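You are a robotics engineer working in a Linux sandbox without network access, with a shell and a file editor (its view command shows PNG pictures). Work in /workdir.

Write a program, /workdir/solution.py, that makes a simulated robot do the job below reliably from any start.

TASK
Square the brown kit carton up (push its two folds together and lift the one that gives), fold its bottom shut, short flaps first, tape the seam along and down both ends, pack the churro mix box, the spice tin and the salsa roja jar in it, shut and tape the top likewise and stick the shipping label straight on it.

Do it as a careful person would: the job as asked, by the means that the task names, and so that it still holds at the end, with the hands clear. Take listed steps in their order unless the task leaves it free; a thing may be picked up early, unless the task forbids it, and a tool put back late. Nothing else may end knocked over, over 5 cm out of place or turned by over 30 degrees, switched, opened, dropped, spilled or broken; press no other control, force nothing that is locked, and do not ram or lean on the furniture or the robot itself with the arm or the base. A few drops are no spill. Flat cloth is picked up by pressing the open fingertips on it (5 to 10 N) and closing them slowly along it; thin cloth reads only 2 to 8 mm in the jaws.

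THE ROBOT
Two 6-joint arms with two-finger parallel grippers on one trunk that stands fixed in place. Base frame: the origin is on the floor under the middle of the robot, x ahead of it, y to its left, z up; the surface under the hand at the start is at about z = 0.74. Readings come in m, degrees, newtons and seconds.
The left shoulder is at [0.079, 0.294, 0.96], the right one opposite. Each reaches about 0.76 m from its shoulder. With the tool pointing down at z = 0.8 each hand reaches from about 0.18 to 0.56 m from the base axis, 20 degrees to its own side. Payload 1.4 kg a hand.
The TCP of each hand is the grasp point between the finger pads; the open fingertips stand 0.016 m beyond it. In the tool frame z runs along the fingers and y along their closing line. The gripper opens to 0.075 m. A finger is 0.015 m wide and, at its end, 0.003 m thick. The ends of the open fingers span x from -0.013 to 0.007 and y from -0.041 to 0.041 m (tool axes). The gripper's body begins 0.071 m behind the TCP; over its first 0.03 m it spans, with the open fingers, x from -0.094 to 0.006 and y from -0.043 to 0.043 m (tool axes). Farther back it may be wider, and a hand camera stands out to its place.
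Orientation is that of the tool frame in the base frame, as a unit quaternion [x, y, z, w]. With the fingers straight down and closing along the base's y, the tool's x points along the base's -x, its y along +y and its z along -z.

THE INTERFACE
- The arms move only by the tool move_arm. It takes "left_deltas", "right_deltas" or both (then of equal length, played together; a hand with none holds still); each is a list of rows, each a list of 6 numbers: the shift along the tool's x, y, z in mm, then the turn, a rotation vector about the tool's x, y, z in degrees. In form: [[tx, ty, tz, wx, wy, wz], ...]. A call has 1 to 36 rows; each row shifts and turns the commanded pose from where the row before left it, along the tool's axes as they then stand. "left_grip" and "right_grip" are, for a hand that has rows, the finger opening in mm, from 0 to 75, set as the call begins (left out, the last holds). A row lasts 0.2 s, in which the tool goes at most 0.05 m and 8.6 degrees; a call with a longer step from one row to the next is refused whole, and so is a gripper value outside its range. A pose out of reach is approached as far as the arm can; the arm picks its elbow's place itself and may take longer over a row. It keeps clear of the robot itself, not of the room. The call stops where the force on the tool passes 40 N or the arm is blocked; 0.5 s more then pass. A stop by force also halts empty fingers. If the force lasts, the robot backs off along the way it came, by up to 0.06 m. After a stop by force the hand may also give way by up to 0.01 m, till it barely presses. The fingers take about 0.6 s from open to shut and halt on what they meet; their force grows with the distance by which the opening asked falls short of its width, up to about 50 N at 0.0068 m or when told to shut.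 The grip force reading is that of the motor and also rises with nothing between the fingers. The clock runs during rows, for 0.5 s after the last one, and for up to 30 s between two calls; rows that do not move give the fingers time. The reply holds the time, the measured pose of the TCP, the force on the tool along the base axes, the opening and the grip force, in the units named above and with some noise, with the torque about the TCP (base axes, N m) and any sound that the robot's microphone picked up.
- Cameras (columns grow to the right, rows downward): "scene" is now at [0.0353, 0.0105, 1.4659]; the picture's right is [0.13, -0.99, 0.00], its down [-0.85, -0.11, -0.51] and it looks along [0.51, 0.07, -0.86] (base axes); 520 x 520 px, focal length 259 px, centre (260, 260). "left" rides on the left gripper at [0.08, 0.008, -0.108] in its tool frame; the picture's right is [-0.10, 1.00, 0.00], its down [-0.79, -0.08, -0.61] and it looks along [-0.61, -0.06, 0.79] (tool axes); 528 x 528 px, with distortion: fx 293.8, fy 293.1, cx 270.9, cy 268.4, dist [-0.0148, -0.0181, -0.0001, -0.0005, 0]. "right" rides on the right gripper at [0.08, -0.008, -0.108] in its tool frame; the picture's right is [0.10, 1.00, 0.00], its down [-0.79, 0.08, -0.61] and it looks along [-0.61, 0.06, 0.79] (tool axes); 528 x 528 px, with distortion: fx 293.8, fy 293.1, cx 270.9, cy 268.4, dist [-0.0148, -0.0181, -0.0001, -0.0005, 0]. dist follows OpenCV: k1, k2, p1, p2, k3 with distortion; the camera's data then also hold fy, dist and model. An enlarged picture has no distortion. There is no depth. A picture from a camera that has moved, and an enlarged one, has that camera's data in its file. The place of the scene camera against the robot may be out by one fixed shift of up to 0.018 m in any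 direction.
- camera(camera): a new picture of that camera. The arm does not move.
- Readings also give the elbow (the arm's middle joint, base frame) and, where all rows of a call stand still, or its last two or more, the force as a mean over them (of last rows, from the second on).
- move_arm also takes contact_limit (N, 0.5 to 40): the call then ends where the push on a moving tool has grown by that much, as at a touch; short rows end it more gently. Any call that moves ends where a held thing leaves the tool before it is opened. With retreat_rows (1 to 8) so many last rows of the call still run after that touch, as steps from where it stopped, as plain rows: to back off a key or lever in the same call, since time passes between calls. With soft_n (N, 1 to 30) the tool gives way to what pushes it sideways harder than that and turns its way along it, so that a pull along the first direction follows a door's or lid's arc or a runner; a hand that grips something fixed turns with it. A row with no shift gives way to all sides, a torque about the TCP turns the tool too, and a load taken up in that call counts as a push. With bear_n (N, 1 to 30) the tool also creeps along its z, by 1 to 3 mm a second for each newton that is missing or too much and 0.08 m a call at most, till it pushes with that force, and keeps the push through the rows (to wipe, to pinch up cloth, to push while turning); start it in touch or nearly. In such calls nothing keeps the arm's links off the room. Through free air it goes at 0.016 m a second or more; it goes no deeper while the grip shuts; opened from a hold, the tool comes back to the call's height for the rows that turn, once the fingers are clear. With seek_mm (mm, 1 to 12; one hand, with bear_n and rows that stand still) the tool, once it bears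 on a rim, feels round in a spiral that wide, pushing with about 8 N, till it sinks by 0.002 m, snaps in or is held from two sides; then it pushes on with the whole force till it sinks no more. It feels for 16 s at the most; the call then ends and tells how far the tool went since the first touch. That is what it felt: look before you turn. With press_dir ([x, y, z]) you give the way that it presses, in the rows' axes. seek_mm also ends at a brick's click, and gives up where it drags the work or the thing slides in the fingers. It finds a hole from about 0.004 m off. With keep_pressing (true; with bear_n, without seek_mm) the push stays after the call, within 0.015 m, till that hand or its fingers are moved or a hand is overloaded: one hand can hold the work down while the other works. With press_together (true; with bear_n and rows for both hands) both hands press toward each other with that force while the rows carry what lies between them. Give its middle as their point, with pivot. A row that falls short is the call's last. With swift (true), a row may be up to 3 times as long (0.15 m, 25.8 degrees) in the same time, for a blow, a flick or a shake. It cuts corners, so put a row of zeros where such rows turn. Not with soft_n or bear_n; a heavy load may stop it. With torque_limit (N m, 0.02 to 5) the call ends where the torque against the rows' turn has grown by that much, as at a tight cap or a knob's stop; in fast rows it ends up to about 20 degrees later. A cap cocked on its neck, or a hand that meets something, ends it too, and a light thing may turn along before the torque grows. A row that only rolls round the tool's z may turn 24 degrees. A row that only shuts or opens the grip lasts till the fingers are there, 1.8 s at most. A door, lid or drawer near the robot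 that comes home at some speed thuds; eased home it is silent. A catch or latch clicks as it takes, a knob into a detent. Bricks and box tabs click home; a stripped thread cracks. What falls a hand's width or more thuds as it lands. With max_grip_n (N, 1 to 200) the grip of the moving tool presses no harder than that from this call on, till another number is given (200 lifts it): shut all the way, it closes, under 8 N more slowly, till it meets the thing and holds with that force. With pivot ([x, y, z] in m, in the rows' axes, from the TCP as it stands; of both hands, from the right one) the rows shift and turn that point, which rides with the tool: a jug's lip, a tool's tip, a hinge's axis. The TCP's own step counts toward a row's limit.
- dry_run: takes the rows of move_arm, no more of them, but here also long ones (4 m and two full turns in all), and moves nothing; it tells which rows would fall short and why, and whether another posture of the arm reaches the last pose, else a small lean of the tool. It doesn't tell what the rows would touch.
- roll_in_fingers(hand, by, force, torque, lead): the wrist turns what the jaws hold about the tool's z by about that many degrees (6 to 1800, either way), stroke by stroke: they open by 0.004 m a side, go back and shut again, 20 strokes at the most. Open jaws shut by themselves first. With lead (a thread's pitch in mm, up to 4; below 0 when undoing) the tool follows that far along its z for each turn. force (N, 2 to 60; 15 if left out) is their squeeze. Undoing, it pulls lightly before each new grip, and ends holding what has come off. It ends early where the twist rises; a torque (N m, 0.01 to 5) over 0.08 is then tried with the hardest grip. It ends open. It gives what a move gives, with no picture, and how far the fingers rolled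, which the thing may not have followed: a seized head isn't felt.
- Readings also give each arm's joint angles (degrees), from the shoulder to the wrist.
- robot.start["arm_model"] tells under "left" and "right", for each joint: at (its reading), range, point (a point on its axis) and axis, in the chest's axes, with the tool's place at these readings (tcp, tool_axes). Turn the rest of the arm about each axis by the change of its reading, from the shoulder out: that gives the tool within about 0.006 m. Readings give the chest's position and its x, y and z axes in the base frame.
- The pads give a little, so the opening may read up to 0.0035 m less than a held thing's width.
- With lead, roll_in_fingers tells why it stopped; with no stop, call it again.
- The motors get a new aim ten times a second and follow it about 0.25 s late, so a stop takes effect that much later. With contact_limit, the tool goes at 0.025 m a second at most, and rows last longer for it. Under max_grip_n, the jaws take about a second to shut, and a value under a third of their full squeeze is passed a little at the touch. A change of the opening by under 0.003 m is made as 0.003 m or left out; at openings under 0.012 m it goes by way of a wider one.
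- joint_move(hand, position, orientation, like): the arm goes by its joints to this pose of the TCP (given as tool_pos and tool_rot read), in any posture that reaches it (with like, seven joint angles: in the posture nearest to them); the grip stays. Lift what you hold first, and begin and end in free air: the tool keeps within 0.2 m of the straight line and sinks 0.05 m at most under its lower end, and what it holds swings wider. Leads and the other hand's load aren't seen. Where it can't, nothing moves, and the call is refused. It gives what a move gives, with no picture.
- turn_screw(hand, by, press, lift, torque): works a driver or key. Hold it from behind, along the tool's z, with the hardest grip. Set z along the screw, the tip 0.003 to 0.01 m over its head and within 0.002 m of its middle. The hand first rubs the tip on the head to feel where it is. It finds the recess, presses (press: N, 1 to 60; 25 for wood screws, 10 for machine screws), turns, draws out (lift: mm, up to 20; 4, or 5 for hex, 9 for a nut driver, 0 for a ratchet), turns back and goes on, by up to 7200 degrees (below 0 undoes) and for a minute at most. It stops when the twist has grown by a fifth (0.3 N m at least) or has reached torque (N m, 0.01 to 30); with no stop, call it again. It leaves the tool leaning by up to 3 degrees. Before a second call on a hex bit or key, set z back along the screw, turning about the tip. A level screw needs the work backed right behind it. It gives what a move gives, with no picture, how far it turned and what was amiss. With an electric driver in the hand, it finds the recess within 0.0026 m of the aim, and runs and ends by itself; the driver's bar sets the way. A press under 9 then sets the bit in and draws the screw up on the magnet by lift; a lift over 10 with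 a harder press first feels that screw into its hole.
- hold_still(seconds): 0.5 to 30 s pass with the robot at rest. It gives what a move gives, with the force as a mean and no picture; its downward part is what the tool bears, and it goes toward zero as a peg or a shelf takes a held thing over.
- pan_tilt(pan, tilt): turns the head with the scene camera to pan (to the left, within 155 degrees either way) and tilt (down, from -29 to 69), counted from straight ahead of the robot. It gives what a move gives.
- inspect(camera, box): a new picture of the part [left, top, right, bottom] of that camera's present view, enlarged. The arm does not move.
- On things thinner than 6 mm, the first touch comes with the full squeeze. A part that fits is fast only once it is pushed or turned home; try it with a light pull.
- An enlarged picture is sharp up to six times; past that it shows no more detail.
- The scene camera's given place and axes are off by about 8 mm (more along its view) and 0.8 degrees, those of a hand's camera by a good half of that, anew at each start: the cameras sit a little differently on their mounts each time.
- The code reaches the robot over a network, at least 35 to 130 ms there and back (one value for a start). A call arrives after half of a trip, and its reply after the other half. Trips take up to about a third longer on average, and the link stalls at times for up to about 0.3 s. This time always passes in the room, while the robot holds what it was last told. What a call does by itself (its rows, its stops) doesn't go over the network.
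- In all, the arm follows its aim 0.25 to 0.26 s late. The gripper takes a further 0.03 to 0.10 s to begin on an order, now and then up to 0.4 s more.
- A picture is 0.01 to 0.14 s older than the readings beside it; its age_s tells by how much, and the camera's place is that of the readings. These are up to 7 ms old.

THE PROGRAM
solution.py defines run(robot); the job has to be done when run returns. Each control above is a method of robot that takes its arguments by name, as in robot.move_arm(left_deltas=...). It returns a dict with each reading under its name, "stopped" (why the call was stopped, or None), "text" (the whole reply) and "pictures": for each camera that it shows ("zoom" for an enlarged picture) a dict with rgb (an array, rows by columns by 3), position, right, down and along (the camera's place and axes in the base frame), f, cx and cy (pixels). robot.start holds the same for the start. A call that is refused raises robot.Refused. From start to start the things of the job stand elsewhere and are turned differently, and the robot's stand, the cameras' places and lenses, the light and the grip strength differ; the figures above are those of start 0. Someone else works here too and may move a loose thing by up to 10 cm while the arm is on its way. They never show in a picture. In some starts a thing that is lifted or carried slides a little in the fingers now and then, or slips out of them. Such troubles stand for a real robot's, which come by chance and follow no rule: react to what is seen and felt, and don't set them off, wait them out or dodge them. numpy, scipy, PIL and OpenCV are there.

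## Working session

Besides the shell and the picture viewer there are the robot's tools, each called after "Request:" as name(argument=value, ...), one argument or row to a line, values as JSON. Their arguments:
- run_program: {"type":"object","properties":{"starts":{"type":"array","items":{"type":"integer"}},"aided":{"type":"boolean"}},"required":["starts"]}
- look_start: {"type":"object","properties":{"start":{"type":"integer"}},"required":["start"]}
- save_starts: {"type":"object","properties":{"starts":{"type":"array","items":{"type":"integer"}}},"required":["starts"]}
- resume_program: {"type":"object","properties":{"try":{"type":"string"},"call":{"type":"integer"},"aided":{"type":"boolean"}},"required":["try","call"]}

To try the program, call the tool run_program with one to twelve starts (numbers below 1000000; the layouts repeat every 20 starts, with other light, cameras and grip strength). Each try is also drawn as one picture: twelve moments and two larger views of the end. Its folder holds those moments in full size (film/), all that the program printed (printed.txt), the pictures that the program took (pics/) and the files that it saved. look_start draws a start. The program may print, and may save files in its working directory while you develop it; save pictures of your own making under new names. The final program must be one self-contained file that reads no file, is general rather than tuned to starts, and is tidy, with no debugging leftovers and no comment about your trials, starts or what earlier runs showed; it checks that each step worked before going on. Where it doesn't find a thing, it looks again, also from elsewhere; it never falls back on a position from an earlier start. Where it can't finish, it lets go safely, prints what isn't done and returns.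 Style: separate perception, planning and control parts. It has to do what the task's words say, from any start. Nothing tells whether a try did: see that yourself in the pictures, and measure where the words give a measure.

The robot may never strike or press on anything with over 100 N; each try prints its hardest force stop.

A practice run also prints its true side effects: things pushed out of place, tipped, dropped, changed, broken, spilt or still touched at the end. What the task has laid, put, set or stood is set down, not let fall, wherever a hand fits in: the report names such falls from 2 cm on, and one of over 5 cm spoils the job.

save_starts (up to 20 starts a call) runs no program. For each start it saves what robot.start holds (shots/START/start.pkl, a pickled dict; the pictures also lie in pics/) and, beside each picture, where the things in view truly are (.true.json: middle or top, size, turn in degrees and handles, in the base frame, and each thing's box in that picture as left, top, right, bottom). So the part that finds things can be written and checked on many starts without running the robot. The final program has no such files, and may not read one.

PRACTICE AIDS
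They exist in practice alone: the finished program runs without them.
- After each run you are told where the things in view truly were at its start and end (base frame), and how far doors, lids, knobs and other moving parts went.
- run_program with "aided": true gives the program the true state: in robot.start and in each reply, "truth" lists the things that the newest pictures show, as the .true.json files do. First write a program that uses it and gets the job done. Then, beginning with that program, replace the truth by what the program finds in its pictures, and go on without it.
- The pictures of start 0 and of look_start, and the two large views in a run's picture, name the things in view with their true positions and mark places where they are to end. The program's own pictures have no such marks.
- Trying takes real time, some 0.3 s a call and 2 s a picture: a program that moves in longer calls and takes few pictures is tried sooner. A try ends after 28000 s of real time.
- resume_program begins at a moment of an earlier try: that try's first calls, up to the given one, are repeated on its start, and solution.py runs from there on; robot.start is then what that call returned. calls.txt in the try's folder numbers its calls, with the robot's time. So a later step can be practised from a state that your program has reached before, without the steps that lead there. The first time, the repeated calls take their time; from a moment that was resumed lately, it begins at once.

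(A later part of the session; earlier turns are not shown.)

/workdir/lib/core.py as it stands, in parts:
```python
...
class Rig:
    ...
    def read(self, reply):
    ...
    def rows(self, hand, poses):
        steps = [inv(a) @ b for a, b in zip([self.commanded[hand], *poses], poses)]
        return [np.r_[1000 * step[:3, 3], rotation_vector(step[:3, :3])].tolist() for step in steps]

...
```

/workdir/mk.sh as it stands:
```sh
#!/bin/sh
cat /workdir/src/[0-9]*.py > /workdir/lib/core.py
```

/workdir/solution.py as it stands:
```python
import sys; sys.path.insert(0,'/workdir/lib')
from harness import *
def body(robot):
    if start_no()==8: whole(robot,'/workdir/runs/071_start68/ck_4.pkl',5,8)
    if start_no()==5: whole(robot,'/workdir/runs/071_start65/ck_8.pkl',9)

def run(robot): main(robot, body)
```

```bash
cd /workdir; sed -n '/DONE 2/,/DONE 3/p' runs/071_start68/log.txt | cut -c1-160 | grep -E "see|FAIL" | head -14; W=170 ./tt 071 68 112 126; sed -n '/DONE 0/,/DONE 1/p' runs/071_start71/log.txt | cut -c1-160 | grep -E "see|FAIL"; sed -n '/DONE 7/,/DONE 8/p' runs/071_start73/log.txt | cut -c1-160 | grep -E "see|FAIL|gap"; python - <<'EOF'
import cv2,glob,numpy as np
S=200;rows=[]
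for s in (60,62,64,65,66,69,70,71,72,73,79):
    fs=sorted(glob.glob(f'/workdir/runs/071_start{s}/snap_*.png'));row=[]
    for f in (fs[:1]+fs[-3:]):
        im=cv2.resize(cv2.imread(f),(S,S),interpolation=cv2.INTER_AREA);cv2.putText(im,str(s),(2,16),0,.6,(0,255,255),2);row.append(im)
    rows.append(np.hstack(row))
rows.append(0*rows[0])
cv2.imwrite('/workdir/m.png',np.hstack([np.vstack(rows[:6]),np.vstack(rows[6:])]))
EOF
```

```text
[102 203s]  see lead/expect_carton 0.80 on its op [394 -40 -78] c93 [0 0 0 0] err [1 -5 -0] c87 [1 -0 1 0]
[108 211s]  see shift/lead 0.75 on its op [401 -99 -82] c92 [0 0 0 0] err [5 -5 -2] c87 [-1 -0 1 0]
[112 219s]  see crease/expect_carton 0.65 on its op [398 -116 -80] c108 [0 0 0 0] err [2 -22 0] c87 [-1 -0 1 0]
[112 219s] FAIL seal/fold_short_flaps/crease/expect_carton the carton is not where it was
[116 225s]  see whole/recover 0.53 on its op [398 -116 -80] c108 [0 0 0 0] err [2 -23 0] c87 [-1 -0 1 0]
[119 230s]  see crease/expect_carton 0.61 on its op [399 -116 -80] c108 [0 0 0 0] err [2 -23 0] c87 [-1 -0 1 0]
[126 242s]  see fold_short_flaps/crease 0.44 on its op [410 -141 -76] c108 [27 0 0 0] err [2 -23 0] c86 [-1 -0 1 26]
[126 242s] FAIL whole/seal/fold_short_flaps/crease the carton went askew under a short flap
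[129 248s]  see whole/recover 0.59 on its op [409 -117 -76] c99 [27 0 0 0] err [2 2 0] c86 [-1 -0 1 26]
[131 252s]  see crease/expect_carton 0.69 on its op [410 -123 -76] c94 [27 0 0 0] err [2 -5 -0] c86 [-1 -0 1 26]
[138 264s]  see fold_short_flaps/crease 0.68 on its op [405 -122 -73] c93 [27 27 0 0] err [2 -4 0] c87 [-1 28 1 26]
[141 269s]  see overbend_short_flaps/expect_carton 0.60 on its op [404 -120 -73] c92 [27 27 0 0] err [2 -3 -0] c87 [-1 28 1 26]
[151 287s]  see fold_short_flaps/overbend_short_flaps 0.61 on its op [405 -127 -73] c93 [90 90 0 0] err [3 -4 -0] c87 [-1 101 0 100]
[155 293s]  see lead/expect_carton 0.58 on its op [410 -123 -74] c87 [90 90 0 0] err [8 -1 -1] c87 [-1 101 0 100]
113 relax/drive L lag[1 -1 -0] F[-1 2 1] w70 R lag[-1 2 4] F[-3 3 2] w70 | [321 -107 866] -80 90 c87 [-1 -0 1 0]  
114 back_off/drive R lag[-1 2 -0] F[-2 5 3] w70 | [321 -107 866] -80 90 c87 [-1 -0 1 0]  
115 rest/travel/drive R lag[2 1 5] F[-3 -0 -2] w70 | [321 -107 866] -80 90 c87 [-1 -0 1 0]  
117 crease/travel/drive R lag[1 -8 1] F[4 -5 -3] w70 | [321 -107 866] -80 90 c87 [-1 -0 1 0]  
120 grip_flap/drive R lag[-0 -2 -2] F[-1 1 2] w70 | [321 -107 866] -80 90 c87 [-1 -0 1 0]  
121 crease/grip_flap/grip R lag[-0 -1 -2] F[-1 1 1] w3 | [332 -134 867] -77 90 c87 [-1 -0 1 -1]  
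122 crease/drive R lag[-0 -2 -1] F[-1 -0 3] w2 | [333 -136 866] -76 90 c86 [-1 -0 1 58]  
123 crease/drive R lag[0 -3 -1] F[1 -2 0] w2 | [333 -137 867] -76 90 c86 [-1 -0 1 26]  
124 fsf/crease/grip R lag[0 -1 1] F[-1 -0 -0] w70 | [333 -137 866] -76 90 c86 [-1 -0 1 26]  
125 crease/drive R lag[-3 -2 0] F[0 -1 0] w70 | [333 -137 866] -76 90 c86 [-1 -0 1 26]  
[47 90s]  see slide_flat/expect_carton 0.47 lying [503 -209 -107] c2 [0 0 0 0] err [-14 -11 -1] c2 [0 -0 0 0]
[50 97s]  see square_up/slide_flat 0.82 lying [462 -143 -95] c2 [0 0 0 0] err [-13 -11 -1] c2 [-0 -0 0 0]
[53 101s]  see break_open/expect_carton 0.94 lying [462 -143 -95] c2 [0 0 0 0] err [-13 -11 -1] c2 [-0 -0 0 0]
[61 121s]  see square_up/square 0.80 lying [454 -149 -91] c2 [0 0 0 0] err [-13 -11 -1] c2 [0 -0 0 -0]
[61 121s] FAIL _run_code/whole/square_up/square the carton does not stay square
[65 127s]  see whole/recover 0.84 lying [454 -149 -91] c2 [0 0 0 0] err [-13 -11 -1] c2 [0 -0 0 -0]
[68 133s]  see slide_flat/expect_carton 0.78 lying [454 -149 -91] c2 [0 0 0 0] err [-13 -11 -1] c2 [0 -0 0 -0]
[71 139s]  see square_up/slide_flat 0.81 lying [455 -143 -90] c2 [0 0 0 0] err [-13 -10 -1] c2 [0 -0 0 -0]
[74 143s]  see break_open/expect_carton 0.90 lying [455 -143 -90] c2 [0 0 0 0] err [-13 -10 -1] c2 [0 -0 0 -0]
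[82 163s]  see square_up/square 0.84 lying [449 -130 -89] c90 [0 0 0 0] err [-13 -14 -0] c89 [0 0 0 -0]
[475 720s]  see lead/expect_carton 0.26 on its sh [396 -36 -92] c86 [0 0 0 0] err [1 -3 0] c88 [1 -0 1 -2]
[481 728s]  see shift/lead 0.45 on its sh [403 -155 -74] c88 [0 0 0 0] err [2 -3 -0] c88 [1 -0 1 -1]
[483 731s]  see crease/expect_carton 0.32 on its sh [403 -154 -75] c88 [0 0 0 0] err [2 -2 -1] c88 [1 -0 1 -1]
[490 743s]  see fold_short_flaps/crease 0.55 on its sh [401 -160 -77] c88 [27 0 0 0] err [2 -4 0] c88 [1 -0 1 28]
[492 745s]  see crease/expect_carton 0.49 on its sh [401 -159 -77] c88 [27 0 0 0] err [2 -3 0] c88 [1 -0 1 28]
[499 757s]  see fold_short_flaps/crease 0.53 on its sh [410 -166 -79] c88 [27 27 0 0] err [2 -3 -1] c88 [1 27 1 28]
[502 762s]  see overbend_short_flaps/expect_carton 0.47 on its sh [410 -165 -78] c87 [27 27 0 0] err [2 -2 -0] c88 [1 27 1 28]
[513 779s] FAIL whole/seal/fold_short_flaps/overbend_short_flaps the short flaps do not give
[517 784s]  see whole/recover 0.50 on its sh [409 -165 -78] c88 [60 60 0 0] err [1 -2 -0] c88 [1 85 1 81]
[520 789s]  see overbend_short_flaps/expect_carton 0.52 on its sh [409 -166 -78] c88 [60 60 0 0] err [2 -3 -0] c88 [1 85 1 81]
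[531 806s]  see fold_short_flaps/overbend_short_flaps 0.53 on its sh [409 -166 -79] c88 [90 90 0 0] err [2 -3 -1] c88 [1 85 1 81]
[535 813s]  see lead/expect_carton 0.56 on its sh [408 -165 -78] c88 [90 90 0 0] err [1 -2 0] c88 [1 85 1 81]
[541 821s]  see shift/lead 0.35 on its sh [451 -140 -86] c88 [90 90 0 0] err [-0 -4 1] c88 [1 85 0 81]
[543 825s]  see shift/lead 0.56 on its sh [451 -139 -87] c88 [90 90 0 0] err [0 -3 0] c88 [1 85 0 81]
[546 831s]  see shut_long_flaps/expect_carton 0.45 on its sh [455 -140 -87] c87 [90 90 0 0] err [4 -4 -0] c88 [1 85 0 81]
[581 861s]  see tape/prepare_taping 0.40 on its sh [444 -144 -88] c90 [90 90 90 90] err [1 2 -0] c90 [90 90 90 90]
[585 865s]  see tape/prepare_taping 0.34 on its sh [444 -147 -89] c92 [90 90 90 90] err [1 -1 -1] c90 [90 90 90 90]
[668 967s]  see seal/tape_is_whole 0.58 on its sh [445 -148 -88] c90 [90 90 90 90] err [2 2 0] c90 [90 90 90 90]
[670 967s]  see tape/prepare_taping 0.60 on its sh [444 -148 -88] c90 [90 90 90 90] err [1 1 -0] c90 [90 90 90 90]
[674 977s]  see tape/prepare_taping 0.79 on its sh [443 -149 -88] c90 [90 90 90 90] err [0 0 -0] c90 [90 90 90 90]
[720 1051s]  see seal/tape_is_whole 0.51 on its sh [444 -149 -88] c90 [90 90 90 90] err [1 1 0] c90 [90 90 90 90]
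```

View /workdir/m.png

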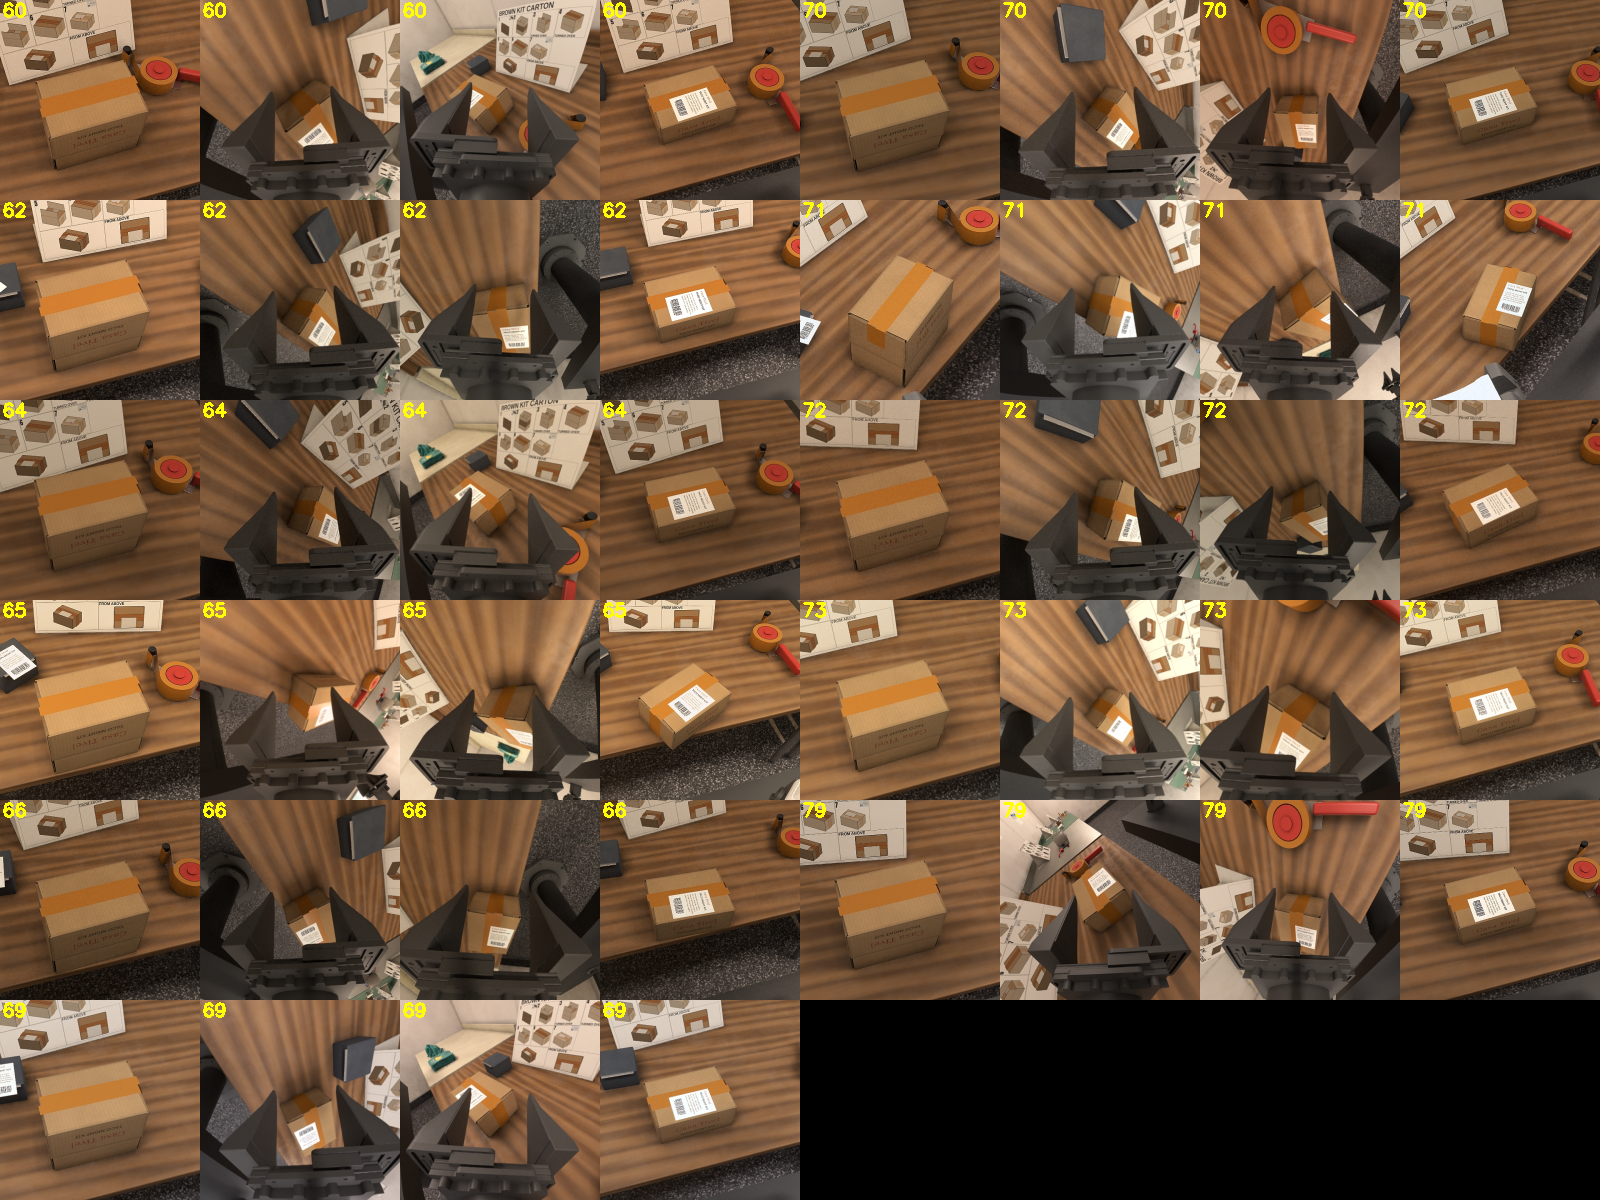

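```bash
cd /workdir; ./mk.sh; cp lib/core.py solution.py; rm -rf /tmp/src_072; cp -r src /tmp/src_072; python -c "import solution; print(solution.run)"; wc -l solution.py; grep -n -i -E "truth|open\(|pickle|imwrite|\.save\(|debug|TODO|start [0-9]|layout|trial|harness" solution.py | head -40; python -m pyflakes solution.py 2>&1 | head
```

```text
<function run at 0x7fb0ef7c3ec0>
3532 solution.py
1852:        trials = np.clip(values[:, None] + steps, low, high)
1853:        scores = score(trials)
1854:        values = trials[np.arange(len(values)), scores.argmax(1)]
1911:        def score(trials):
1912:            room = packing_room(carton, name, in_carton(carton, name, trials, FLOOR + rise), grip, beside)
1913:            return np.minimum(room, .025) - np.abs(trials - values[:, None]) @ [.02, .02, 2e-5, 2e-5, 2e-5]
2928:    def break_open(self, styles):
2954:            self.break_open(styles)
python3.13: No module named pyflakes
```

```bash
cd /workdir; head -40 solution.py; echo ...; tail -90 solution.py; grep -n "^# \(=\|-\)\|^# [A-Z]\{4,\}" solution.py | head -30
```

```text
"""Sets up, packs, tapes and labels the kit carton with two arms.

Lengths are in metres, angles in degrees, poses are 4 x 4 matrices in the base frame.
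"""
import contextlib
import copy
import heapq
import itertools
import re

import cv2
import numpy as np
from scipy.optimize import least_squares
from scipy.spatial.transform import Rotation

# ======================================================================================
# Geometry
# ======================================================================================

X, Y, Z = np.eye(3)
CORNERS = np.array(list(itertools.product((-1., 1.), repeat=3)))


class Failure(Exception):
    """A step could not be planned or did not work."""


class NoWay(Failure):
    """No plan was found, so nothing has moved."""


def unit(v):
    v = np.asarray(v, float)
    return v / np.linalg.norm(v, axis=-1, keepdims=True)


def cos(angle):
    return np.cos(np.radians(angle))


...

    def press_label(self):
        """Taps the label down along its edges and then along its middle."""
        rig = self.rig
        if rig.idle(RIGHT):
            rig.travel({RIGHT: shifted(self.carton.lid @ self.taps[0][1][0], .03 * Z)}, {RIGHT: .04})
        while self.taps:
            width, taps = self.taps[0][0], self.carton.lid @ self.taps[0][1]
            rig.stroke({RIGHT: [rig.aims[RIGHT].T, shifted(rig.aims[RIGHT].T, .012 * Z)]})
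            rig.grip({RIGHT: width})
            rig.stroke({RIGHT: [aim for T in taps for aim in (shifted(T, .01 * Z), T, Aim(T, -TAPPING * Z), Aim(T, -TAPPING * Z), T, shifted(T, .01 * Z))]},
                       speed=.08)
            self.taps.pop(0)
        rig.stroke({RIGHT: [raised(RIGHT, taps[-1], .05)]})

    def stick_label(self):
        if not self.labelled:
            self.lay_label()
        if self.taps and self.tries < ATTEMPTS:
            self.press_label()
        self.rest(*HANDS)
        self.see_carton()
        place = self.label_on_carton()
        if place is None:
            self.find(LABEL, around(self.poses[LABEL], .06))
            self.labelled = False
            raise Failure("the label has stayed on the feeder")
        if abs(wrap(place[2] + 90, 180)) > 10:
            print("The label has come to lie askew.")

    # ---- the whole job ----

    def other_states(self):
        """What else the carton may look like after a step that went amiss."""
        carton = self.carton
        if carton.stance == LYING and carton.loose:
            return [carton.but(corner=corner) for corner in (FLAT, 25, 45, 65, 90)] + [Carton(carton.place, ON_FLAPS)]
        if carton.stance == LYING:
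            return [Carton(carton.place, ON_BOTTOM), Carton(carton.place, ON_FLAPS, short=90, long=90)]
        states = [carton.but(long=SPRUNG if carton.long.min() > 80 else 90)] * bool(self.taped)
        if carton.loose:
            return states + [Carton(carton.place, corner=corner) for corner in (60, 90) if carton.short.max() < 20]
        return states + [Carton(carton.place, short=90, long=90)] * (not self.packed)

    def recover(self):
        if self.creased and self.taped < 2:
            self.note_carton(self.carton.but(long=np.minimum(self.carton.long, SPRUNG)))
        self.let_go()
        if self.places:
            self.see_carton(*self.other_states())
            if self.carton.long.min() < 80:
                self.taped = min(self.taped, 1)
        for name in sorted(set(self.fallen) - set(self.packed)):
            self.retrieve(name)

    def attempt(self, title, step, *arguments):
        """Does a step, with a fresh look and a new beginning where it fails."""
        for self.tries in range(1, ATTEMPTS + 1):
            Choice.leeway = .15 * np.clip(self.tries - 2, 0, 3)
            try:
                if self.tries > 1:
                    self.recover()
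                return step(*arguments)
            except Failure as failure:
                if self.tries == ATTEMPTS:
                    raise
                print(f"At {self.rig.reply['clock']:.0f} s, {title}: {failure}. Trying again.")

    def steps(self):
        return [("finding the things", self.survey), ("squaring the carton", self.square_up),
                ("standing it bottom up", self.stand_up), ("shutting and taping its bottom", self.seal),
                ("turning it over", self.turn_over), *((f"packing the {name}", self.pack_in_turn, name) for name in GOODS),
                ("shutting and taping its top", self.seal), ("sticking the label on", self.stick_label),
                ("putting the tape gun back", self.return_gun)]


def run(robot):
    job = Job(robot)
    steps = job.steps()
    try:
        while steps:
            job.attempt(*steps[0])
            steps.pop(0)
    except (Failure, robot.Refused) as failure:
        print(f"Stopped because {failure}. Not done:", "; ".join(step[0] for step in steps))
    for ending in (("letting go", job.let_go), ("putting the tape gun back", job.return_gun), ("letting go", job.let_go)):
        try:
            job.attempt(*ending)
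        except (Failure, robot.Refused) as failure:
            print(f"Could not finish {ending[0]}: {failure}.")
16:# ======================================================================================
18:# ======================================================================================
128:# ======================================================================================
130:# ======================================================================================
274:# ======================================================================================
276:# ======================================================================================
424:# ======================================================================================
426:# ======================================================================================
727:# ======================================================================================
729:# ======================================================================================
931:# ======================================================================================
933:# ======================================================================================
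1045:# ======================================================================================
1047:# ======================================================================================
1219:# ======================================================================================
1221:# ======================================================================================
1371:# ======================================================================================
1373:# ======================================================================================
1833:# ======================================================================================
1835:# ======================================================================================
1955:# ======================================================================================
1957:# ======================================================================================
2049:# ======================================================================================
2051:# ======================================================================================
2391:# ======================================================================================
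2393:# ======================================================================================
2682:# ======================================================================================
2684:# ======================================================================================
2784:# ======================================================================================
2786:# ======================================================================================
```

```bash
cd /workdir; python - <<'E'
import ast,builtins,sys
src=open('solution.py').read()
t=ast.parse(src)
defined=set(dir(builtins))
for n in ast.walk(t):
    if isinstance(n,(ast.FunctionDef,ast.ClassDef)): defined.add(n.name)
    elif isinstance(n,ast.Name) and isinstance(n.ctx,(ast.Store,ast.Del)): defined.add(n.id)
    elif isinstance(n,ast.arg): defined.add(n.arg)
    elif isinstance(n,(ast.Import,ast.ImportFrom)):
        for a in n.names: defined.add((a.asname or a.name).split('.')[0])
    elif isinstance(n,ast.ExceptHandler) and n.name: defined.add(n.name)
und={(n.id,n.lineno) for n in ast.walk(t) if isinstance(n,ast.Name) and isinstance(n.ctx,ast.Load) and n.id not in defined}
print('undefined',und)
import re
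names=[n.name for n in ast.walk(t) if isinstance(n,(ast.FunctionDef,ast.ClassDef))]
print('unused',[x for x in names if len(re.findall(r'\b'+x+r'\b',src))<2 and not x.startswith('__')])
attrs={n.attr for n in ast.walk(t) if isinstance(n,ast.Attribute) and isinstance(n.value,ast.Name) and n.value.id=='self' and isinstance(n.ctx,ast.Load)}
st={n.attr for n in ast.walk(t) if isinstance(n,ast.Attribute) and isinstance(n.ctx,ast.Store)}
print('self attrs unknown',sorted(a for a in attrs if a not in st and a not in defined))
E
grep -c "print(" solution.py; grep -n "print(" solution.py | head -20; diff -r /tmp/src_071 src | grep -c '^[<>]'
```

```text
undefined set()
unused []
self attrs unknown []
5
3284:            print("A part of the seam has stayed bare.")
3471:            print("The label has come to lie askew.")
3509:                print(f"At {self.rig.reply['clock']:.0f} s, {title}: {failure}. Trying again.")
3527:        print(f"Stopped because {failure}. Not done:", "; ".join(step[0] for step in steps))
3532:            print(f"Could not finish {ending[0]}: {failure}.")
51
```

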